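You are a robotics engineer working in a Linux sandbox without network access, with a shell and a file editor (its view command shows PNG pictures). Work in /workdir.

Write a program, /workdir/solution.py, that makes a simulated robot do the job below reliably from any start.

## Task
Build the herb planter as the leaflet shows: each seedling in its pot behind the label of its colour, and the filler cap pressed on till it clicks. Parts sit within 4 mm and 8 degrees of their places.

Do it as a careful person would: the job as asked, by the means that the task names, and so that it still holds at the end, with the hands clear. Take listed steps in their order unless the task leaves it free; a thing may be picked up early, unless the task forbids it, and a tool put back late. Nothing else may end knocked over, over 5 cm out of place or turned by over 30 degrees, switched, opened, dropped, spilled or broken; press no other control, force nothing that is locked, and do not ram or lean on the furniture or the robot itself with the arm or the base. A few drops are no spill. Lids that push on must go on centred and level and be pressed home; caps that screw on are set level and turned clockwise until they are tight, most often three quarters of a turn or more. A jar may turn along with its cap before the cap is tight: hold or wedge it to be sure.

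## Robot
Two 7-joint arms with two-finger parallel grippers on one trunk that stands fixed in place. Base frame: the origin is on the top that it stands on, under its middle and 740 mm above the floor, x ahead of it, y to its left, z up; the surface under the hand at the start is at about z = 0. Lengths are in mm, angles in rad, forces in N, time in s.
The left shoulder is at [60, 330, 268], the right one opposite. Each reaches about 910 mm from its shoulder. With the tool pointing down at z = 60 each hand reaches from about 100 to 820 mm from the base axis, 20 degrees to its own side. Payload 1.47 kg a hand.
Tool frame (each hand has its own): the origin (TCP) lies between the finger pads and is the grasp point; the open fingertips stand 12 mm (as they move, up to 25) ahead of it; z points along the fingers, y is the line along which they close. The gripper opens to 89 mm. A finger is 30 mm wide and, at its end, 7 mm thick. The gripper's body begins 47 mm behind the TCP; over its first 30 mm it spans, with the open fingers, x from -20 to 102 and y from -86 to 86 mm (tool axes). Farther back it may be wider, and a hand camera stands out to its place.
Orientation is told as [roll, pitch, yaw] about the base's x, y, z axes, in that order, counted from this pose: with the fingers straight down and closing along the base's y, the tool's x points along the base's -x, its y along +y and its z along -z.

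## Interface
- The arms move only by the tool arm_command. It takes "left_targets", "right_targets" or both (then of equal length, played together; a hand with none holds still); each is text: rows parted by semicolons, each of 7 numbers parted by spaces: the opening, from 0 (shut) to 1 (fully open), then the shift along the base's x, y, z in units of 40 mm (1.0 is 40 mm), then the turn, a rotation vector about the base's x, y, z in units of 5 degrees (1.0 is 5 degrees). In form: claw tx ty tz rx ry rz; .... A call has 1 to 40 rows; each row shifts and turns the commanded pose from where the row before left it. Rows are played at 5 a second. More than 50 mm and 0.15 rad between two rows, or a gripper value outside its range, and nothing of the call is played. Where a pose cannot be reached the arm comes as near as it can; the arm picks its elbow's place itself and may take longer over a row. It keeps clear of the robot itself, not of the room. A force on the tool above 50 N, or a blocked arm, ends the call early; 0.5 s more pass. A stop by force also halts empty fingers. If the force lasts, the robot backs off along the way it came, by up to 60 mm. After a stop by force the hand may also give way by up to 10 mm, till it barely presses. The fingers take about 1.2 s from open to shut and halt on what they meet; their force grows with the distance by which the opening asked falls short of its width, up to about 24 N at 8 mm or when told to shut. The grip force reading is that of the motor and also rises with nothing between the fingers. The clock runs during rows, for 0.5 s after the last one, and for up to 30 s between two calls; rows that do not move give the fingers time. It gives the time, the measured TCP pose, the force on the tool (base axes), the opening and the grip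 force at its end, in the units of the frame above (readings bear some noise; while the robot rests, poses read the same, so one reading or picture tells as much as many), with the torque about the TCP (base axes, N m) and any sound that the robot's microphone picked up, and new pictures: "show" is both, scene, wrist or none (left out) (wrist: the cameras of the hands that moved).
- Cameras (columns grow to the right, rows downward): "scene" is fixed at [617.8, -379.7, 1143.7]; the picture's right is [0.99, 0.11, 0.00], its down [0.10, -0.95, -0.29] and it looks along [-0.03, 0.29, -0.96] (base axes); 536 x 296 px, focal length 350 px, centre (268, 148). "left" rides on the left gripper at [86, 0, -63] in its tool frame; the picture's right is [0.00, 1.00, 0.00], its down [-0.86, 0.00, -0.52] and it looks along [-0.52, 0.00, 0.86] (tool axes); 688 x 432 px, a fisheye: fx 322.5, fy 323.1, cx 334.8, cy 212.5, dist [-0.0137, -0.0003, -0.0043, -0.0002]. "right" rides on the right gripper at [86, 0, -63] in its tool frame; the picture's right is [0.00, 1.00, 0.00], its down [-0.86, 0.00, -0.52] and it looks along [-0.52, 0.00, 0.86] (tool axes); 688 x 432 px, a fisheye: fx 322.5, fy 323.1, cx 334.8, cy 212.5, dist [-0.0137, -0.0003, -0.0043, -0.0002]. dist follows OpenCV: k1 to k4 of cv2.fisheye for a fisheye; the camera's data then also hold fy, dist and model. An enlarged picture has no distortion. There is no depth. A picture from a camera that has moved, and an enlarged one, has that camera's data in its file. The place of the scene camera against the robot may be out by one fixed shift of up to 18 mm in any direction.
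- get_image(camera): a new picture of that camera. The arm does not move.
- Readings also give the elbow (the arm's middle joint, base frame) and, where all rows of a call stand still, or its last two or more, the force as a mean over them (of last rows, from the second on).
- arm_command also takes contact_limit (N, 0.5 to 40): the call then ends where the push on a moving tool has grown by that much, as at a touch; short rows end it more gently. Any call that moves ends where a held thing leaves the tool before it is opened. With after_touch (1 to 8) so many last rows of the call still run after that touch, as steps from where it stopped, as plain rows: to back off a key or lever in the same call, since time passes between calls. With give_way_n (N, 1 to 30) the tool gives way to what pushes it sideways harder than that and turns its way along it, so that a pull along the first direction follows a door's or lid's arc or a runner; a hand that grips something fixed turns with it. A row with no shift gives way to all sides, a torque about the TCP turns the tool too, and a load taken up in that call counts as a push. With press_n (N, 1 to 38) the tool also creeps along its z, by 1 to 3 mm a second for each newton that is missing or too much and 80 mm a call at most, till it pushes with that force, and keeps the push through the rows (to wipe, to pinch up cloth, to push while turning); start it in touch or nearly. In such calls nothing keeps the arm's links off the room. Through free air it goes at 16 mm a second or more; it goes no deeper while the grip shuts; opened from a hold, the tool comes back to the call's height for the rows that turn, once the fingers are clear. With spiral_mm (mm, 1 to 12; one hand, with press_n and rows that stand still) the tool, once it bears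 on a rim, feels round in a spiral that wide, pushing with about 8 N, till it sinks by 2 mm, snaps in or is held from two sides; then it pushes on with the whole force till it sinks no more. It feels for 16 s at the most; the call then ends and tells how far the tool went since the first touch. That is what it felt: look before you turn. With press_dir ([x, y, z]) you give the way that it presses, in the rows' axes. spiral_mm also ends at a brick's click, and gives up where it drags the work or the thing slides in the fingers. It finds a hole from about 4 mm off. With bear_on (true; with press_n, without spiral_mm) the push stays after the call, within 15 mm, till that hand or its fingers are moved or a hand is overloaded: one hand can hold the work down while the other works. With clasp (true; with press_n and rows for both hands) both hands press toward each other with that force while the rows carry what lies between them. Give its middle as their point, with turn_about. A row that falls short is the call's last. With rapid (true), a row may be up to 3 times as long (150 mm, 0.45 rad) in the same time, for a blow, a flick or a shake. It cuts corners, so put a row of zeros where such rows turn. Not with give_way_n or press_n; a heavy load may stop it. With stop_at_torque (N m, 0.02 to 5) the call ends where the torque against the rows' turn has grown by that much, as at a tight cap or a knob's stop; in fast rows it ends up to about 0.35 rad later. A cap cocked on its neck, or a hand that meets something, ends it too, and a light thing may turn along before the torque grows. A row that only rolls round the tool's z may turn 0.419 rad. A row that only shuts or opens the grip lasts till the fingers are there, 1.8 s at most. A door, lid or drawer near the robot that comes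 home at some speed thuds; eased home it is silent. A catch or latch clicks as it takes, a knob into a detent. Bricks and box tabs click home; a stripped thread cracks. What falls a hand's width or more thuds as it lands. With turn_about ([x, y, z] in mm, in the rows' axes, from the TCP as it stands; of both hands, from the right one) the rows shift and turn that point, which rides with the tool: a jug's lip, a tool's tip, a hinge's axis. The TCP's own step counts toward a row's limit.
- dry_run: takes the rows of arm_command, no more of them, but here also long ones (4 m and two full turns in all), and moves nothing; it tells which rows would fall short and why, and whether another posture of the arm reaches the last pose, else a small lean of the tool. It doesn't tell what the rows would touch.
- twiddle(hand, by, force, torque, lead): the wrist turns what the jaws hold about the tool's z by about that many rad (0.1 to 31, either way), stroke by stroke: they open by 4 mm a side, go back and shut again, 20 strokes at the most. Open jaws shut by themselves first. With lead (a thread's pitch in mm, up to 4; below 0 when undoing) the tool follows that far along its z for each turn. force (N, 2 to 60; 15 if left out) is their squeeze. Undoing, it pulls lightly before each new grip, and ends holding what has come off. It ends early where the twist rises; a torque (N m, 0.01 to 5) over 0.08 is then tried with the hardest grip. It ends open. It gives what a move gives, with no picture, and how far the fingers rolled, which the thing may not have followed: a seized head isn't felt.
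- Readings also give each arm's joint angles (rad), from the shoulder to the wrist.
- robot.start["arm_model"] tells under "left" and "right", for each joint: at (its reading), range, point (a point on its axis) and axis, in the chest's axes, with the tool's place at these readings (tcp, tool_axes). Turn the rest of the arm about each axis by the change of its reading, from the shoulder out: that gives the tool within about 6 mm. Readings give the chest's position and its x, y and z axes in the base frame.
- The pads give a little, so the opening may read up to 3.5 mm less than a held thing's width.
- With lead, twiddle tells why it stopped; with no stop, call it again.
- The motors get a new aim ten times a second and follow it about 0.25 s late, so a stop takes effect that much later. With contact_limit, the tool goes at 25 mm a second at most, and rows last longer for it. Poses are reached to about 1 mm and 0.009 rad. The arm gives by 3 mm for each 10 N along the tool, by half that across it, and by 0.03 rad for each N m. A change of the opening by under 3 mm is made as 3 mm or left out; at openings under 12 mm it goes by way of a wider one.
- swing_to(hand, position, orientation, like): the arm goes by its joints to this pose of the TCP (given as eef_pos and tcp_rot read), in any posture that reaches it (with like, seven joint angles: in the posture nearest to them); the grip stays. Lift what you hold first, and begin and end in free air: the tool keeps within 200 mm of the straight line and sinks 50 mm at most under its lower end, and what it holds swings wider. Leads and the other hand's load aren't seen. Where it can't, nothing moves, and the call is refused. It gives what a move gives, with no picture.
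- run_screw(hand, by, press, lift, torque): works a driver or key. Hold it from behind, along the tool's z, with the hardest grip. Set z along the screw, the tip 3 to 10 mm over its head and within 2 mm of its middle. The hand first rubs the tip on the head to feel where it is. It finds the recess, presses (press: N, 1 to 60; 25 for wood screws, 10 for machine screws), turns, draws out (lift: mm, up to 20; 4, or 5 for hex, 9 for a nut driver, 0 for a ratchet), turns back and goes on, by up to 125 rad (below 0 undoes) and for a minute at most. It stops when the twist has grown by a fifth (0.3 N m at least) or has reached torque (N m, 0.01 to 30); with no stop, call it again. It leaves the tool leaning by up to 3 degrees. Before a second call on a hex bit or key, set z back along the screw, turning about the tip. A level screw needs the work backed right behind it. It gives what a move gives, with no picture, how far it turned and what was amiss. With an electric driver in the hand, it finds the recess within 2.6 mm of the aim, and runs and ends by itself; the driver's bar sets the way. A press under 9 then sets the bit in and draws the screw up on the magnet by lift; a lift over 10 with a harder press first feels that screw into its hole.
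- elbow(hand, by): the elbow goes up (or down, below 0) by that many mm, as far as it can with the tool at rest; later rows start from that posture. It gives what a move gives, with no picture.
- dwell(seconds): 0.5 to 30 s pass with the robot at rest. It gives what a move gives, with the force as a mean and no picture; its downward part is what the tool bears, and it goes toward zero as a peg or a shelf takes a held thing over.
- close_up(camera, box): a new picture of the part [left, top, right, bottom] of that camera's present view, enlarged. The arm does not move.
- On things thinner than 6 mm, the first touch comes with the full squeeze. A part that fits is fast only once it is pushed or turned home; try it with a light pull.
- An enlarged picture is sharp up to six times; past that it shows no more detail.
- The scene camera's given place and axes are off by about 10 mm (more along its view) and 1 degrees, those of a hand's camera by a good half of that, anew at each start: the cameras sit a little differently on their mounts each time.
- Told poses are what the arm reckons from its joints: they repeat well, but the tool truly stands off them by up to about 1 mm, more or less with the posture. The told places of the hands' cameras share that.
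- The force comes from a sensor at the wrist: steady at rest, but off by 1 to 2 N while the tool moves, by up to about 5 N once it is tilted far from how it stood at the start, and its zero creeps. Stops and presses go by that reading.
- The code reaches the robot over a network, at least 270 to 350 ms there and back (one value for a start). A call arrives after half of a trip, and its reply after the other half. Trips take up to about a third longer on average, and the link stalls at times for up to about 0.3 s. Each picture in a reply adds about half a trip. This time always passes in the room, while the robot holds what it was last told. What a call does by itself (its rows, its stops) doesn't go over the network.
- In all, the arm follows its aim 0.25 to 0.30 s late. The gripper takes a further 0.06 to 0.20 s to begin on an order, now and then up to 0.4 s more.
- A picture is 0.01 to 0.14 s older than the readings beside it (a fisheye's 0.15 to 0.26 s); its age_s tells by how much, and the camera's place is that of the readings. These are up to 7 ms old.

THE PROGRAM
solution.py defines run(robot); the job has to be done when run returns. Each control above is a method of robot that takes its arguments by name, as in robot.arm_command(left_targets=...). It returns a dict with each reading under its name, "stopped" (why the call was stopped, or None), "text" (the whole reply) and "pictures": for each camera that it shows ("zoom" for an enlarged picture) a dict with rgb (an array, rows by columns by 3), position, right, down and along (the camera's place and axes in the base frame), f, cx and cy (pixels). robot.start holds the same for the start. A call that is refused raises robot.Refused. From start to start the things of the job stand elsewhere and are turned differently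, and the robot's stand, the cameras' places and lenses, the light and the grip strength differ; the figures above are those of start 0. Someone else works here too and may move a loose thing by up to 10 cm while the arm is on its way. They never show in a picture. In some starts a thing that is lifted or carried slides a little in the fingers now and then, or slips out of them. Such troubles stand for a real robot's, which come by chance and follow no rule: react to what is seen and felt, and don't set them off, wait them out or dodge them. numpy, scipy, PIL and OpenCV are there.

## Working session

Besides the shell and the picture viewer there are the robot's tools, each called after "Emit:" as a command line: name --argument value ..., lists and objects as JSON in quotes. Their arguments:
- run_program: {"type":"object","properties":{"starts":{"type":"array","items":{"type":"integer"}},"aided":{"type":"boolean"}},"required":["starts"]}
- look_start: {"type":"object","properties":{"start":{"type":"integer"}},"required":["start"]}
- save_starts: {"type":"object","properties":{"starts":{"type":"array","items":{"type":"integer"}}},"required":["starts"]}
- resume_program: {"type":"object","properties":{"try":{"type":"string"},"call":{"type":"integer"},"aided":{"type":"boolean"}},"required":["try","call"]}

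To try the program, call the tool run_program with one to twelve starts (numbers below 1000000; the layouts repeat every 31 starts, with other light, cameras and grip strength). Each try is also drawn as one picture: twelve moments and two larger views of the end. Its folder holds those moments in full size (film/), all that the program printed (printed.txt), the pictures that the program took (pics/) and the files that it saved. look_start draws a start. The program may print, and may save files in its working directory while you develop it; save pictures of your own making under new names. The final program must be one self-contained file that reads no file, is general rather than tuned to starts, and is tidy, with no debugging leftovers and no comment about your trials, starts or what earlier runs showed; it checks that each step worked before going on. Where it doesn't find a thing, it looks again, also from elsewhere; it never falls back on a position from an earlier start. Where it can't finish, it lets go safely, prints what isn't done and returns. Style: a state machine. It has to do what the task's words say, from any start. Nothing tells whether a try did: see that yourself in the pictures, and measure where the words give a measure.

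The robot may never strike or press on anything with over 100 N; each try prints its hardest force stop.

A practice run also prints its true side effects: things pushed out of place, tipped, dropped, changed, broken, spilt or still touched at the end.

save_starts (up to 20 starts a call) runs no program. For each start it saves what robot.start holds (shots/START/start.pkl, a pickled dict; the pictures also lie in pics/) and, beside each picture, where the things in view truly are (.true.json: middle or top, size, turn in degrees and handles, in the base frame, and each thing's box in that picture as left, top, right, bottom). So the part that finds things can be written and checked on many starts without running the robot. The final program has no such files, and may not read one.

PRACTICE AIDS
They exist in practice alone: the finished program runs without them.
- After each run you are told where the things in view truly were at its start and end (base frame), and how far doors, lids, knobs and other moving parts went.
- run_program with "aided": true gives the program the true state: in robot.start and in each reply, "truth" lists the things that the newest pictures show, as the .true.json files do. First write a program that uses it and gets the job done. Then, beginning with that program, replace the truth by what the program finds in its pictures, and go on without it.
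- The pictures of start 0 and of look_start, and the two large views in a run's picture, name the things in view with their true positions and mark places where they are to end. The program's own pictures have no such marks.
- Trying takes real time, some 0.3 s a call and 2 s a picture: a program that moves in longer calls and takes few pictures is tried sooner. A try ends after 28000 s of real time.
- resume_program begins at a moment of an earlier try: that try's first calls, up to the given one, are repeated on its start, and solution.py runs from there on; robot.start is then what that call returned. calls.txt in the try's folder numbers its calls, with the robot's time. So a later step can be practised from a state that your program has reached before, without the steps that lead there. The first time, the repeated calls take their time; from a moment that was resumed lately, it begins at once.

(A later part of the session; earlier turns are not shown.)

```bash
cd /workdir/dev && ls -la . src && wc -l src/*.py && cat src/70_job.py
```

```text
.:
total 280
drwxr-xr-x 5 agent agent  4096 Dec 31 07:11 .
drwxr-xr-x 7 agent agent  4096 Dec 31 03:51 ..
-rw-r--r-- 1 agent agent   402 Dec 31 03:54 a1.py
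-rw-r--r-- 1 agent agent  1523 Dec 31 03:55 a2.py
-rw-r--r-- 1 agent agent  1525 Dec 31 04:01 a3.py
-rw-r--r-- 1 agent agent  2406 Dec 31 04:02 a4.py
-rw-r--r-- 1 agent agent   368 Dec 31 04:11 a5.py
-rw-r--r-- 1 agent agent   728 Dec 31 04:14 a6.py
-rw-r--r-- 1 agent agent  3502 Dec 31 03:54 ba.py
-rw-r--r-- 1 agent agent  1878 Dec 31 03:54 cam0.py
-rw-r--r-- 1 agent agent   465 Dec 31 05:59 d1.py
-rw-r--r-- 1 agent agent   565 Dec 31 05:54 d2.py
-rw-r--r-- 1 agent agent  1087 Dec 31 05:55 d3.py
-rw-r--r-- 1 agent agent   536 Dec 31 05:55 d4.py
-rw-r--r-- 1 agent agent  1237 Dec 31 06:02 d5.py
-rw-r--r-- 1 agent agent   899 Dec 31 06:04 d6.py
-rw-r--r-- 1 agent agent   803 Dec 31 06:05 d7.py
-rw-r--r-- 1 agent agent  1281 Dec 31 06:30 d8.py
-rw-r--r-- 1 agent agent   486 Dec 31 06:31 d9.py
-rw-r--r-- 1 agent agent   943 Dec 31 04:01 deck11.pkl
-rw-r--r-- 1 agent agent  1001 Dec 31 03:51 e1.py
-rw-r--r-- 1 agent agent  2458 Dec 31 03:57 e2.py
-rw-r--r-- 1 agent agent  4037 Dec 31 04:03 e3.py
-rw-r--r-- 1 agent agent   950 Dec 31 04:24 e4.py
-rw-r--r-- 1 agent agent   425 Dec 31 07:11 ed.py
-rw-r--r-- 1 agent agent  6684 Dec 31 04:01 fit0.py
-rw-r--r-- 1 agent agent  2811 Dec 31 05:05 harness.py
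-rw-r--r-- 1 agent agent   965 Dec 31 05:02 held.py
-rw-r--r-- 1 agent agent  1427 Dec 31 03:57 kin0.py
-rw-r--r-- 1 agent agent  2579 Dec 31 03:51 lib0.py
-rw-r--r-- 1 agent agent   822 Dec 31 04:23 logs.py
-rwxr-xr-x 1 agent agent   315 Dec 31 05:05 mk.sh
-rw-r--r-- 1 agent agent   945 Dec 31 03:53 mont.py
-rw-r--r-- 1 agent agent  2552 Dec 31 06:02 off.py
-rw-r--r-- 1 agent agent  1420 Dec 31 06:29 slips.py
-rw-r--r-- 1 agent agent 83088 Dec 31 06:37 sol.py
drwxr-xr-x 2 agent agent  4096 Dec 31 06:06 src
drwxr-xr-x 2 agent agent  4096 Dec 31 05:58 src_v1
drwxr-xr-x 2 agent agent  4096 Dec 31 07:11 src_v2
-rw-r--r-- 1 agent agent  2037 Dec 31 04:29 t1.py
-rw-r--r-- 1 agent agent   660 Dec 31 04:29 t2.py
-rw-r--r-- 1 agent agent   702 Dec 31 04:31 t3.py
-rw-r--r-- 1 agent agent   951 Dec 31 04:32 t4.py
-rw-r--r-- 1 agent agent  1349 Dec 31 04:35 t5.py
-rw-r--r-- 1 agent agent   497 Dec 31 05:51 t6.py
-rw-r--r-- 1 agent agent  1269 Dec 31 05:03 t7.py
-rw-r--r-- 1 agent agent   590 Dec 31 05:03 t8.py
-rwxr-xr-x 1 agent agent   272 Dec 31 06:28 tr.sh
-rw-r--r-- 1 agent agent  1590 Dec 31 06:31 x_probe.py

src:
total 112
drwxr-xr-x 2 agent agent  4096 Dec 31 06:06 .
drwxr-xr-x 5 agent agent  4096 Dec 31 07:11 ..
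-rw-r--r-- 1 agent agent  2304 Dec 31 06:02 10_geometry.py
-rw-r--r-- 1 agent agent  6546 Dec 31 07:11 20_arm.py
-rw-r--r-- 1 agent agent  5513 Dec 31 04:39 30_shapes.py
-rw-r--r-- 1 agent agent  8377 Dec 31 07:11 35_parts.py
-rw-r--r-- 1 agent agent 14393 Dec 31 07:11 40_view.py
-rw-r--r-- 1 agent agent 16957 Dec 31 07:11 50_room.py
-rw-r--r-- 1 agent agent  5691 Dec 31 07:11 60_plan.py
-rw-r--r-- 1 agent agent 27731 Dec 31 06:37 70_job.py
   71 src/10_geometry.py
  140 src/20_arm.py
  105 src/30_shapes.py
  180 src/35_parts.py
  294 src/40_view.py
  301 src/50_room.py
  103 src/60_plan.py
  519 src/70_job.py
 1713 total


# ---------------------------------------------------------------------------------------------------- the job

SURVEY = [((430, -270, 0), 350, 180, -20), ((640, -40, 0), 340, 110, -8), ((660, -20, 0), 330, 215, -22),
          ((430, -60, 0), 430, 270, -31), ((170, 100, 0), 340, 215, -5), ((170, -130, 0), 340, 180, -5)]
SIDES = ((180, 0), (100, -5), (260, -5), (140, -28), (220, -28), (60, 15), (300, 15), (20, 0))  # yaws and leans
SLIDES = ((2, 0.3, 4, 0.2, 0.2, 0.2), (2, 0.3, 3, 0.3, 4, 0.3), (7, 1, 10, 1, 14, 1))  # spreads, in the tool's axes
DITHER = ((0, 0), (0, 1.3), (0, -1.3), (1.3, 0), (-1.3, 0), (0, 2.5), (0, -2.5))  # along and across the planter
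PRESS_FORCES = (10, 18, 26, 33, 38, 38)
SEAT_CHECKS = {  # the spread of the measure, and how far a part may be off and askew
    'trough': ((3, 3, 1, 0.3, 0.3, 1), 12, 3),
    'deck': ((2, 2, 1.5, 1, 1, 1), 2.8, 1.3),
    None: ((2.5, 2.5, 1, 1.5, 1.5, 2), 3.0, 6.5),
}
MOST_TRIES = 7


class Stuck(Exception):
    """The job can't go on."""


class Job:
    """The state machine. Each state is a method that gives the next one."""

    def __init__(self, robot):
        self.robot = robot
        self.arm, self.idle_arm = Arm(robot, 'right'), Arm(robot, 'left')
        self.room = Room(self.arm, self.idle_arm)
        self.kinds = catalogue()
        self.steps = leaflet(self.kinds)
        self.views = []
        self.mat = None             # where the planter is built
        self.spots = []             # flat places from which a part has been taken
        self.step = self.part = self.plan = None
        self.seating = False        # whether the plan leads to the part's seat, or only to a better place for it
        self.in_hand = None         # the held part's pose in the tool frame
        self.shown = None           # that pose as the camera sees it
        self.proud = 0.0            # how far above its seat the cap was let go
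        self.attempts = 0
        self.clicked = False

    def run(self):
        state = self.prepare
        while state:
            note('>', state.__name__)
            try:
                state = state()
            except (Stuck, self.robot.Refused) as reason:
                print(f'Cannot go on: {reason}')
                state = None if state in (self.let_go, self.leave) else self.let_go
        self.report()

    # ------------------------------------------------------------------------------------------------ moving

    @property
    def load(self):
        return None if self.in_hand is None else carried(self.in_hand, self.part.kind.shape.bulk(1500))

    def planner(self):
        return Planner(self.arm, self.room, None if self.in_hand is None else self.part)

    def travel(self, goal):
        """Moves the hand over the things on the table and lets it down with care; tells whether it got there."""
        *way, over, _ = self.planner().route(self.arm.pose, goal, self.arm.asked, self.load)
        stopped = self.arm.follow([*way, over, over])
        if not stopped and distance(over, goal) > 1:
            stopped = self.arm.play(self.arm.rows([self.arm.pose, goal, goal], 5), contact_limit=10)
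        note('travel', goal[:3, 3], 'top', max(p[2, 3] for p in way), 'off', distance(self.arm.pose, goal), stopped) if stopped or distance(self.arm.pose, goal) > 2.5 else 0
        return not stopped and distance(self.arm.pose, goal) < 6

    def descend(self, depth, limit, step):
        """Goes straight down by rows of that step till something is touched; gives how far it still had to go."""
        end = shift(z=-depth) @ self.arm.pose
        stopped = self.arm.follow([end], step, contact_limit=limit)
        note('descend', round(depth, 1), 'left', round(self.arm.pose[2, 3] - end[2, 3], 1), 'F', self.arm.force, (stopped or '')[:70], self.arm.reading.get('heard'))
        return self.arm.pose[2, 3] - end[2, 3]

    def rise(self, height):
        self.arm.follow([shift(z=height) @ self.arm.pose] * 2, 15)

    # ------------------------------------------------------------------------------------------------ looking

    def look(self):
        view = View(self.arm, self.arm.picture(), self.load)
        self.views, self.arm.pose = self.views[-11:] + [view], view.tool
        return view

    def look_from(self, target, reach, yaw, lean):
        """A picture of the target from that side, or None if the hand can't get there."""
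        pose, planner = aimed_at(target, reach, yaw, lean), self.planner()
        moving = hand_points(FULL_OPENING) if self.load is None else np.vstack([hand_points(self.arm.asked), self.load])
        if self.arm.strain(pose) > 3 or planner.wide.gaps(carried(pose, moving)).min() < CLEARANCE:
            return None
        if not self.arm.can_follow(planner.route(self.arm.pose, pose, self.arm.asked, self.load)):
            return None
        self.travel(pose)
        return self.look()

    def look_around(self, target, reach):
        """Pictures of the target from several sides, each taken only when it is asked for."""
        return filter(None, (self.look_from(target, reach, *side) for side in SIDES))

    def search(self):
        """Looks from many sides for the parts that are missing from the map, beginning where the hand is."""
        self.arm.set_opening(FULL_OPENING)
        for target in [self.arm.pose[:3, 3] * (1, 1, 0)] + [sight[0] for sight in SURVEY]:
            for count, view in enumerate(islice(self.look_around(target, 300), 3)):
                self.room.refresh(view)
                for kind in self.kinds.values():
                    self.room.search(kind, self.views[-1 - count:][::-1])
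                if count and not any(map(self.room.missing, self.kinds.values())):
                    return

    def planter(self):
        """The part that carries the others: the deck once that is in, before that the trough, at first nothing."""
        return self.steps[1].part or self.steps[0].part

    def follow_planter(self, view):
        """Measures the planter anew, as standing level on the mat; tells whether the view shows it there."""
        part = self.planter()
        guess = levelled(part.pose, LEDGE if part.kind.name == 'deck' else 0)
        match = self.room.measure(part, [view], (2, 2, 0.7, 0.25, 0.25, 0.7), guess)
        note('planter', pr(match.pose), 'E%.2f C%.2f' % (match.edges, match.colours))
        if match.edges > 0.4:
            self.room.move(part, match.pose)
        return match.edges > 0.4

    def track_planter(self, view):
        """Follows the planter, and looks for its trough if it has been moved; tells whether it is found."""
        if self.follow_planter(view):
            return True
        trough, parts = self.steps[0].part, self.room.parts
        self.room.parts = [part for part in parts if not part.placed]
        found, self.room.parts = self.room.sightings(trough.kind, [view], 1), parts
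        for other in found:
            before = trough.pose
            self.room.move(trough, levelled(trough.kind.nearest_turn(other.pose, before), 0))
            if self.follow_planter(view):
                return True
            self.room.move(trough, before)
        return False

    def measure_in_hand(self, view):
        """Follows the part if it has slid in the fingers; tells whether it is there at all."""
        shape, expected = self.part.kind.shape, view.tool @ self.shown
        best = still = Match(expected, *agreement(outlines_of(shape, expected, [view], beside_fingers), expected))
        for spread in SLIDES:
            if best.edges < 0.44:
                match = fit(shape, expected, spread, [view], beside_fingers, view.tool[:3, :3])
                best = match if match.good and match.edges > max(0.42, best.edges + 0.15) else best
        slide = inv(view.tool) @ best.pose @ inv(self.shown)
        note('in hand', 'still E%.2f C%.2f' % (still.edges, still.colours), 'best E%.2f C%.2f' % (best.edges, best.colours), pr(inv(self.shown) @ slide @ self.shown), 'w', self.arm.width, self.arm.reading[self.arm.side + '_grip_force'], truth_in_hand(self, view), 'SLID' * (best is not still))
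        self.in_hand, self.shown = slide @ self.in_hand, slide @ self.shown
        return best.good or (self.plan.grip.shut == 0 and abs(self.arm.width - self.plan.grip.width) < 4)

    # ------------------------------------------------------------------------------------------------ places

    def seat(self, step):
        """Where the part of this step belongs. Seedling and cloche go where their pot truly stands."""
        seat = self.room.of_kind(step.carrier)[0].pose @ step.seat
        for pot in self.room.of_kind(self.kinds['pot']):
            offset = pot.middle[:2] - seat[:2, 3]
            if pot.placed and step.kind is not pot.kind and norm(offset) < 3:
                seat = shift(*np.clip(offset, -0.8, 0.8)) @ seat
        return seat

    def site(self):
        """The place nearest the mat's middle where the trough has room."""
        heights = self.room.heights(without=self.part).grown(15)
        foot = self.kinds['trough'].shape.bulk(4000)
        for place in sorted(product(range(-70, 71, 10), range(-40, 41, 10)), key=norm):
            if heights.gaps(carried(self.mat @ shift(*place), foot)).min() >= 0:
                return self.mat @ shift(*place)
        raise Stuck('there is no room for the trough on the mat')

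    @property
    def fitting(self):
        """Whether the part is on its way into the planter."""
        return self.seating and self.step.carrier is not None

    def goal(self):
        """The plan's goal, kept up with the latest measure of the planter."""
        return self.part.kind.nearest_turn(self.seat(self.step), self.plan.goal) if self.fitting else self.plan.goal

    # ------------------------------------------------------------------------------------------------ getting ready

    def prepare(self):
        """Parks the left arm with its shoulder turned aside, which leaves most room beside its column."""
        self.idle_arm.swing_to(tool_pose(self.idle_arm.shoulder * (1, 1, 0) + (370, 80, 400), 192), swivel=85)
        self.arm.swing_to(tool_pose(self.arm.shoulder * (1, 1, 0) + (340, 100, 320), 195))
        self.arm.set_opening(FULL_OPENING)
        return self.survey

    def survey(self):
        """Pictures of the whole table; they give the deck, the mat and the leaflet's stand."""
        for sight in SURVEY:
            self.look_from(*sight)
        more = self.look_around(SURVEY[3][0], 420)
        while not self.find_landmarks():
            if next(more, None) is None:
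                raise Stuck('the deck or the mat is not to be seen')
        self.room.find_stand(self.views, self.mat)
        return self.calibrate

    def find_landmarks(self):
        self.room.search(self.kinds['deck'], self.views)
        for deck in self.room.of_kind(self.kinds['deck']):
            self.balance_white(deck)
            self.mat = self.room.find_mat(self.views)
        return self.mat is not None

    def balance_white(self, deck):
        """Takes the camera's colour cast from the white deck."""
        points = carried(deck.pose, deck.kind.shape.skin['white'])
        pixels = [view.read(view.rgb, view.project(points[in_the_open(view, points)])) for view in self.views]
        self.arm.white_balance = white_balance(np.vstack(pixels))
        for view in self.views:
            view.forget()

    def calibrate(self):
        """Views the deck from all round, to learn how the camera sits on its mount."""
        deck, shape = self.room.of_kind(self.kinds['deck'])[0], self.kinds['deck'].shape
        close = list(islice(chain(self.look_around(deck.middle, 225), self.look_around(deck.middle, 330)), 5))
        visible = self.room.sight(without=deck)
< truncated lines 300-313 >
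...self.mat))
        return self.map_parts

    def map_parts(self):
        """Finds all parts, and notes the holders that the labels and the gauge stand in."""
        for kind in self.kinds.values():
            self.room.search(kind, self.views)
        for part in self.room.parts:
            if part.kind.name.endswith(('label', 'gauge')) and tilt_of(part.pose) < 12:
                self.room.mark(part.pose[:2, 3], 9, BOARD_TOP + 16)
        return self.choose

    # ------------------------------------------------------------------------------------------------ taking a part

    def choose(self):
        """Picks the leaflet's next step, a part for it and a way to bring it there."""
        self.step = next((step for step in self.steps if step.part is None), None)
        if self.step is None:
            return self.inspect if self.clicked else self.press
        self.step.tries += 1
        if self.step.tries > MOST_TRIES:
            raise Stuck(f'the {self.step.kind.name} will not go into its place')
        if any(map(self.room.missing, self.kinds.values())):
            self.search()
        options = []
        for self.part in self.room.of_kind(self.step.kind):
            if not self.part.placed:
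                planner = Planner(self.arm, self.room, self.part)
                seat = self.seat(self.step) if self.step.carrier else self.site()
                options.append((planner, planner.plans([seat], np.clip(self.step.depth - 4, 0, 9))))
        if not options:
            raise Stuck(f'no {self.step.kind.name} is to be seen')
        for planner, plans in sorted(options, key=lambda option: option[1][0].cost if option[1] else np.inf):
            self.part, self.plan, self.seating = planner.part, planner.first_feasible(plans), True
            if self.plan:
                note('plan', self.part.kind.name, self.part.middle.round(), 'cost %.1f' % self.plan.cost, 'w', self.plan.grip.width, 'take', pr(self.part.pose @ self.plan.hold @ HAND_DOWN), 'leave', pr(self.plan.goal @ self.plan.hold @ HAND_DOWN), [i for i, q in enumerate(plans) if q is self.plan], len(plans))
                return self.approach
        return self.choose_detour

    def choose_detour(self):
        """A part that can't go straight to its seat is first stood up, or laid down where it can be taken better."""
        part, heights = self.part, self.room.heights(without=self.part).grown(30)
        upright = [spot for spot in self.spots if heights.gaps(carried(spot, part.kind.shape.bulk(300))).min() > -1]
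        lying = frame((0, 0, part.middle[2] - part.lowest), part.pose[:3, :3]) @ shift(z=-part.kind.shape.size[2] / 2)
        as_it_lies = [spot @ spin(z=yaw) @ lying for spot in upright for yaw in range(0, 360, 45)]
        planner = Planner(self.arm, self.room, part)
        self.plan = planner.first_feasible(planner.plans(upright, 2))
        self.plan = self.plan or planner.first_feasible(planner.plans(planner.handiest(as_it_lies, upright[:1]), 2))
        if not self.plan:
            raise Stuck(f'the {part.kind.name} cannot be taken where it lies')
        note('detour', self.part.kind.name, 'cost %.1f' % self.plan.cost, 'w', self.plan.grip.width, 'take', pr(self.part.pose @ self.plan.hold @ HAND_DOWN), 'leave', pr(self.plan.goal @ self.plan.hold @ HAND_DOWN))
        self.seating = False
        return self.approach

    def approach(self):
        """Looks at the part from above its grip and again from just over it, since it may have been moved."""
        part, plan, views = self.part, self.plan, []
        self.arm.asked = plan.grip.wide
        for close in (False, True):
            take = part.pose @ plan.hold
            top = carried(part.pose, part.kind.shape.bulk(3000))[:, 2].max()
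            over = top + CLEARANCE - carried(take, hand_points(plan.grip.wide))[:, 2].min()
            if close:
                self.arm.follow([shift(z=over) @ take] * 3, 20)
            elif not self.travel(shift(z=max(LOOK_HEIGHT, over + 50)) @ take):
                self.rise(30)
                return self.choose
            views.append(self.look())
            self.room.refresh(views[-1], but=part)
            match = self.room.locate(part, views[-1:])
            note('look', pr(match.pose), 'E%.2f C%.2f' % (match.edges, match.colours), truth_of(part))
            if not match.good or distance(match.pose, part.pose) > 9:
                self.room.parts.remove(part)
                self.room.search(part.kind, views[-1:])
                return self.choose
            part.pose = match.pose
        part.pose = self.room.locate(part, views).pose
        note('both', pr(part.pose))
        return self.grasp

    def grasp(self):
        part, grip, planner = self.part, self.plan.grip, Planner(self.arm, self.room, self.part)
        take = part.pose @ self.plan.hold
        rise = planner.rise(take, hand_points(grip.width, grip.wide), min(part.lowest, BOARD_TOP))
        if rise > 4:
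            return self.choose
        take = shift(z=rise) @ take
        self.arm.follow([shift(z=self.arm.pose[2, 3] - take[2, 3]) @ take] * 2)
        if self.descend(self.arm.pose[2, 3] - take[2, 3], 6, 5) > 2.5:
            self.rise(50)
            return self.choose
        self.arm.set_opening(grip.shut)
        note('shut', self.arm.width, self.arm.reading[self.arm.side + '_grip_force'], 'F', self.arm.force, 'off', self.arm.pose[:3, 3] - take[:3, 3])
        if abs(self.arm.width - grip.width + 1) > 4:
            self.arm.set_opening(max(grip.wide, self.arm.width + 6))
            self.rise(60)
            return self.choose
        self.arm.sounds.clear()
        view = self.look()
        slack = (inv(view.tool) @ take)[:3, 3] * (1, 0, 1)
        self.in_hand = shift(*slack) @ inv(take) @ part.pose
        squashed = np.diag([1, self.arm.width / grip.width if grip.shut else 1, 1, 1]) @ self.in_hand
        match = fit(part.kind.shape, view.tool @ squashed, (0.6, 0.5, 0.5, 0.4, 0.4, 0.4), [view], beside_fingers,
                    view.tool[:3, :3])
        self.shown = inv(view.tool) @ match.pose
        note('held', pr(inv(squashed) @ self.shown), 'E%.2f C%.2f' % (match.edges, match.colours), truth_in_hand(self, view))
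        if tilt_of(part.pose) < 1 and part.lowest < BOARD_TOP + 3 and part.kind.name.endswith(('pot', 'seedling')):
            self.spots.append(frame(part.pose[:3, 3]))
        return self.lift

    def lift(self):
        load = carried(self.arm.pose, self.load)
        self.rise(max(20, CARRY_LEVEL - load[:, 2].min(), CLEARANCE - self.planner().tight.gaps(load).min()))
        view = self.look()
        if not self.measure_in_hand(view):
            return self.recover
        self.room.refresh(view, but=self.part)
        self.attempts = 0
        return self.carry

    def recover(self):
        """The part has left the fingers: it is struck off the map, to be looked for anew."""
        self.room.parts.remove(self.part)
        self.in_hand = None
        self.arm.set_opening(self.plan.grip.wide)
        self.rise(50)
        return self.choose

    # ------------------------------------------------------------------------------------------------ placing it

    def carry(self):
        self.attempts += 1
        if self.attempts > MOST_TRIES:
            raise Stuck(f'the {self.part.kind.name} cannot be brought to its place')
        goal = self.goal()
        clear = CLEARANCE - self.planner().loose.gaps(carried(goal, self.part.kind.shape.bulk(1500))).min()
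        hover = min(max(clear, self.step.depth * self.seating + CLEARANCE), 62)
        if self.travel(shift(z=hover) @ goal @ inv(self.in_hand)):
            return self.align
        self.rise(30)
        return self.look_again if self.measure_in_hand(self.look()) else self.recover

    def look_again(self):
        """Something wasn't as the map has it: the place that the part goes to is viewed from farther off."""
        for view in self.look_around(self.goal()[:3, 3], 380):
            self.room.refresh(view, but=self.part)
            if not self.fitting or self.track_planter(view):
                return self.carry
        raise Stuck('the planter is not to be seen')

    def align(self):
        """Measures the part and the planter in one picture and corrects, till the part hangs just over its seat."""
        height = self.step.depth * self.seating + 5
        for _ in range(4):
            view = self.look()
            if not self.measure_in_hand(view):
                return self.recover
            if self.fitting and not self.track_planter(view):
                return self.look_again
            held, wanted = view.tool @ self.in_hand, shift(z=height) @ self.goal()
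            miss, askew = wanted[:3, 3] - held[:3, 3], norm(turn_between(held, wanted))
            note('miss', miss, 'askew %.1f' % askew)
            if norm(miss[:2]) > 20:
                return self.carry
            tool = wanted @ inv(self.in_hand) if askew > 0.7 else shift(*miss) @ view.tool
            self.arm.follow([shift(z=max(0, -miss[2])) @ tool, tool, tool], 10)
            if norm(miss) < 2 and askew < 1.5:
                break
        return self.insert

    def insert(self):
        """Lowers the part till it rests, or as far as the fingers have room. If it meets a rim, it tries beside."""
        grip, start, seated = self.plan.grip, self.arm.pose, self.goal() @ inv(self.in_hand)
        early = self.planner().rise(seated, hand_points(grip.width, grip.width + 10), 0)
        overshoot, limit = (2.5, 7) if self.step.carrier else (6, 12)
        lowest = seated[2, 3] + (early or -overshoot)
        for aside in DITHER:
            if any(aside):
                above = shift(*self.planter().pose[:3, :2] @ aside) @ start
                self.arm.follow([shift(z=start[2, 3] - self.arm.pose[2, 3]) @ self.arm.pose, above, above], 5)
            self.descend(self.arm.pose[2, 3] - lowest, limit, 2)
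            short = self.arm.pose[2, 3] - seated[2, 3]
            note('insert', aside, 'early %.1f short %.1f' % (early, short))
            if not self.fitting or short < max(0.6 * self.step.depth, early + 1.5):
                self.proud = max(0, short) * (self.step is self.steps[-1])
                return self.release
        self.rise(start[2, 3] - self.arm.pose[2, 3])
        return self.carry

    def release(self):
        self.part.pose, self.in_hand = self.goal(), None
        self.arm.set_opening(min(self.plan.grip.wide, self.plan.grip.width + 20))
        self.rise(LOOK_HEIGHT - 15)
        return self.check

    def sits_right(self, part, place, views):
        """Measures a part that should be at this place; gives the match, and whether it is near enough."""
        spread, most_off, most_askew = SEAT_CHECKS.get(part.kind.name, SEAT_CHECKS[None])
        match = self.room.measure(part, views, spread, place)
        off = norm(Part(part.kind, match.pose).middle - Part(part.kind, place).middle)
        note('check', part.kind.name, pr(inv(place) @ match.pose), 'off %.1f E%.2f C%.2f' % (off, match.edges, match.colours), truth_of(part))
        plain = match.good and match.edges > 0.45
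        return match, plain and off < most_off and norm(turn_between(match.pose, place)) < most_askew

    def check(self):
        """Sees that the part sits as it should, if need be from other sides; if it doesn't, it is taken again."""
        part, views = self.part, []
        for view in islice(chain([self.look()], self.look_around(part.middle, 230)), 3):
            views.append(view)
            if self.fitting:
                self.track_planter(view)
            match, right = self.sits_right(part, shift(z=self.proud) @ self.goal(), views[-2:])
            if right or (match.good and not self.seating) or (self.step is self.steps[-1] and self.heard_click()):
                part.pose, part.placed = part.kind.nearest_turn(match.pose, self.mat), self.seating
                self.step.part = part if self.seating else None
                return self.choose
        self.room.parts.remove(part)
        self.room.search(part.kind, views[::-1])
        return self.choose

    # ------------------------------------------------------------------------------------------------ finishing

    def heard_click(self):
        return any('snap' in sound or 'click' in sound for sound in self.arm.sounds)

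    def press(self):
        """Presses on the cap with shut fingers, harder by degrees, till it clicks."""
        cap = self.steps[-1].part
        self.arm.set_opening(0)
        planner, top = Planner(self.arm, self.room, cap), carried(cap.pose, [(0, 0, cap.kind.shape.size[2])])[0]
        touch = min((tool_pose(top + (0, 0, fingertip(0)), yaw) for yaw in range(0, 360, 15)),
                    key=lambda pose: planner.stance(pose, hand_points(0), 0, 0))
        if not self.travel(shift(z=8) @ touch):
            raise Stuck('the cap cannot be reached')
        self.descend(14, 3, 2)
        for force in PRESS_FORCES:
            if not self.heard_click():
                self.arm.push_down(force)
                note('press', force, self.arm.pose[:3, 3] - touch[:3, 3], self.arm.force, self.arm.sounds)
        self.rise(LOOK_HEIGHT)
        self.clicked, self.proud = self.heard_click(), 0.0
        if not self.clicked:
            raise Stuck('the cap did not click')
        return self.inspect

    def inspect(self):
        """A last look from two sides at the cloches, the labels and the gauge; what has left its seat is done again."""
        self.arm.set_opening(FULL_OPENING)
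        views = list(filter(None, (self.look_from(self.planter().middle, 270, yaw, -5) for yaw in (100, 260))))
        for view in views:
            self.track_planter(view)
        for self.step in self.steps[-8:-1]:
            self.part = self.step.part
            place = self.part.kind.nearest_turn(self.seat(self.step), self.part.pose)
            if views and not self.sits_right(self.part, place, views)[1] and not self.step.inspected:
                self.step.inspected, self.step.part, self.part.placed = True, None, False
                self.plan, self.seating = replace(self.plan, goal=place), True
                return self.check
        return self.leave

    def let_go(self):
        """Sets down whatever is still held."""
        if self.in_hand is not None:
            self.descend(max(0, carried(self.arm.pose, self.load)[:, 2].min()), 4, 3)
            self.arm.set_opening(self.plan.grip.wide)
            self.in_hand = None
        return self.leave

    def leave(self):
        self.rise(max(0, 230 - self.arm.pose[2, 3]))
        return None

    def report(self):
        undone = [step.kind.name for step in self.steps if step.part is None]
        if not self.clicked:
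            undone.append("the cap's click")
        print('Not done: ' + ', '.join(undone) if undone else 'The herb planter is built.')


def run(robot):
    Job(robot).run()
```

```bash
cd /workdir/dev && cat src/10_geometry.py src/20_arm.py
```

```text
"""Builds the herb planter of the leaflet.

The wrist camera finds every part by its colour and measures it by fitting a model of its edges. The trough goes
on to the work mat; the other parts follow in the leaflet's order, each measured again in the fingers just above
its seat and checked by a picture once it is let go. Lengths are in mm and angles in degrees; poses are 4 x 4 frames.
"""
from dataclasses import dataclass, replace
from functools import cached_property
from itertools import chain, islice, product

import cv2
import numpy as np
from numpy.linalg import inv, norm
from scipy.ndimage import affine_transform, binary_erosion, gaussian_filter1d
from scipy.spatial.transform import Rotation


# ---------------------------------------------------------------------------------------------------- frames

def frame(position=(0, 0, 0), axes=np.eye(3)):
    pose = np.eye(4)
    pose[:3, :3], pose[:3, 3] = axes, position
    return pose


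def shift(x=0.0, y=0.0, z=0.0):
    return frame((x, y, z))


def spin(x=0.0, y=0.0, z=0.0):
    """The frame turned by this rotation vector."""
    return frame(axes=Rotation.from_rotvec((x, y, z), degrees=True).as_matrix())


def carried(pose, points):
    """Points of a frame (or of a stack of frames), in the frame's parent."""
    return np.asarray(points) @ np.swapaxes(pose[..., :3, :3], -1, -2) + pose[..., None, :3, 3]


def turn_between(start, goal):
    return Rotation.from_matrix(goal[:3, :3] @ start[:3, :3].T).as_rotvec(degrees=True)


def angle_between(a, b):
    return np.degrees(np.arctan2(norm(np.cross(a, b)), np.dot(a, b)))


def tilt_of(pose):
    return angle_between(pose[:3, 2], (0, 0, 1))


def yaw_of(pose):
    return np.degrees(np.arctan2(pose[1, 0] - pose[0, 1], pose[0, 0] + pose[1, 1]))


def levelled(pose, height):
    """The pose stood upright at this height."""
    return shift(*pose[:2, 3], height) @ spin(z=yaw_of(pose))


def distance(a, b):
    return norm(a[:3, 3] - b[:3, 3])


def box_surface(low, high, step):
    """Points on the faces of a box."""
    counts = np.ceil((np.array(high) - low) / step).astype(int) + 1
    index = np.indices(counts).reshape(3, -1).T
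    on_face = ((index == 0) | (index == counts - 1)).any(axis=1)
    return low + index[on_face] / (counts - 1) * (np.array(high) - low)


# ---------------------------------------------------------------------------------------------------- the arms

FULL_OPENING = 89.0
WRIST_BEHIND_TCP = 270.0
HAND_DOWN = np.diag([-1.0, 1.0, -1.0, 1.0])
CAMERA_MOUNT = shift(86, 0, -63) @ spin(y=-31.14) @ spin(z=90)


def tool_pose(position, yaw, lean=0.0):
    """The hand pointing down, turned by yaw; a positive lean lowers its camera."""
    return frame(position) @ spin(z=yaw) @ spin(y=-lean) @ HAND_DOWN


def aimed_at(target, reach, yaw, lean):
    """The pose of the hand from which its camera looks at the target from that far."""
    camera = tool_pose((0, 0, 0), yaw, lean) @ CAMERA_MOUNT
    return tool_pose(np.array(target) - reach * camera[:3, 2] - camera[:3, 3], yaw, lean)


def fingertip(opening):
    """How far the fingertips stand ahead of the TCP."""
    return np.interp(opening, (0, 15, 30, 45, 60, 89), (24.6, 25.3, 25.0, 23.5, 21.2, 12.4))


def finger_pieces(opening):
    """Pads, ribs and links of both fingers, as point sets in the tool frame."""
    tip, half = fingertip(opening), opening / 2
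    one = [box_surface((-16, half, tip - 40), (16, half + 7, tip), 4),
           box_surface((-8, half + 7, tip - 40), (8, half + 12, tip - 8), 5),
           box_surface((-16, half, -50), (16, half + 26, tip - 40), 8),
           box_surface((-16, 0, -77), (16, half + 43, -42), 10)]
    return one + [piece * (1, -1, 1) for piece in one]


def hand_points(*openings):
    body = [box_surface((-20, -50, -105), (104, 50, -47), 12), box_surface((-48, -62, -200), (48, 62, -77), 16),
            box_surface((-62, -62, -330), (62, 62, -200), 22)]
    return np.vstack(body + [piece for opening in openings for piece in finger_pieces(opening)])


class Arm:
    """One arm with its gripper and wrist camera."""

    def __init__(self, robot, side):
        self.robot, self.side, self.sounds = robot, side, []
        self.take_in(robot.start)
        chest = frame(robot.start['chest position'], np.array(robot.start['chest axes']).T)
        self.shoulder = carried(chest, robot.start['arm_model'][side]['point'])[1]
        self.asked = min(self.width, FULL_OPENING)
        self.mount_error, self.white_balance = np.eye(4), np.ones(3)

    def take_in(self, reading):
        axes = Rotation.from_euler('xyz', reading[self.side + '_tcp_rot']).as_matrix()
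        self.reading, self.pose = reading, frame(reading[self.side + '_eef_pos'], axes) @ HAND_DOWN
        if reading.get('heard'):
            self.sounds.append(str(reading['heard']))

    @property
    def width(self):
        return self.reading[self.side + '_gripper_width']

    @property
    def squeeze(self):
        return self.reading[self.side + '_grip_force']

    def posture(self, pose):
        """The wrist's distance and bearing from the shoulder, and the tool's twist (0 to 360) against that bearing."""
        wrist = pose[:3, 3] - WRIST_BEHIND_TCP * pose[:3, 2] - self.shoulder
        bearing = np.degrees(np.arctan2(wrist[1], wrist[0]))
        return norm(wrist), bearing, (yaw_of(pose @ HAND_DOWN) - bearing) % 360

    def strain(self, pose):
        """0 for a comfortable pose, growing toward the ends of the arm's reach and the wrist's roll."""
        reach, _, twist = self.posture(pose)
        if not (215 < reach < 712 and 14 < twist < 346):
            return np.inf
        return max(0, reach - 660) / 15 + max(0, 300 - reach) / 30 + (abs(twist - 180) / 150) ** 4

    def track(self, start, goal):
        """Poses on the straight way from start to goal, with the wrist rolling the way round that it can."""
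        ends = []
        for pose in (start, goal):
            yaw = sum(self.posture(pose)[1:])
            ends.append(np.r_[pose[:3, 3], yaw, turn_between(HAND_DOWN, spin(z=-yaw) @ pose)])
        change = ends[1] - ends[0]
        count = int(max(norm(change[:3]) / 30, (abs(change[3]) + norm(change[4:])) / 7)) + 2
        return [frame(e[:3]) @ spin(z=e[3]) @ spin(*e[4:]) @ HAND_DOWN for e in np.linspace(*ends, count)]

    def rows(self, poses, step=40.0, turn_step=8.0):
        """Rows of arm_command through these poses; a repeated pose gives a row that stands still."""
        rows = []
        for start, goal in zip(poses, poses[1:]):
            move, turn = goal[:3, 3] - start[:3, 3], turn_between(start, goal)
            count = int(max(norm(move) / step, norm(turn) / turn_step)) + 1
            row = np.r_[self.asked / FULL_OPENING, move / count / 40, turn / count / 5]
            rows += [' '.join(f'{value:.5f}' for value in row)] * count
        return rows

    def play(self, rows, **options):
        """Plays the rows; tells why they were stopped, or None."""
        for first in range(0, len(rows), 40):
            targets = {self.side + '_targets': '; '.join(rows[first:first + 40])}
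            self.take_in(self.robot.arm_command(**targets, **options))
            if self.reading['stopped']:
                return self.reading['stopped']
        return None

    def follow(self, poses, step=40.0, **options):
        return self.play(self.rows([self.pose, *poses], step), **options)

    def set_opening(self, opening):
        self.asked = float(np.clip(opening, 0, FULL_OPENING))
        self.follow([self.pose] * 2)

    def can_follow(self, poses):
        """Whether the arm can go through these poses from where it is."""
        poses = [self.pose, *poses]
        sparse = poses[::len(poses) // 36 + 1] + poses[-1:]
        try:
            reply = self.robot.dry_run(**{self.side + '_targets': '; '.join(self.rows(sparse, 1000, 170))})
        except self.robot.Refused:
            return False
        return 'every row is in reach' in reply['text']

    def swing_to(self, pose, swivel=0.0):
        """Goes by the joints to this pose, elbow up and wrist in the middle of its roll; swivel turns the shoulder."""
        _, bearing, twist = self.posture(pose)
        sign = 1 if self.side == 'right' else -1
        like = np.radians([sign * bearing + swivel, 0, -swivel, 100, 0, 80, sign * (180 - twist)])
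        orientation = Rotation.from_matrix((pose @ HAND_DOWN)[:3, :3]).as_euler('xyz')
        self.take_in(self.robot.swing_to(hand=self.side, position=pose[:3, 3].tolist(),
                                         orientation=orientation.tolist(), like=like.tolist()))

    def push_down(self, force, **options):
        self.follow([self.pose] * 5, press_n=force, press_dir=[0, 0, -1], **options)

    def picture(self):
        return self.robot.get_image(camera=self.side)['pictures'][self.side]
```

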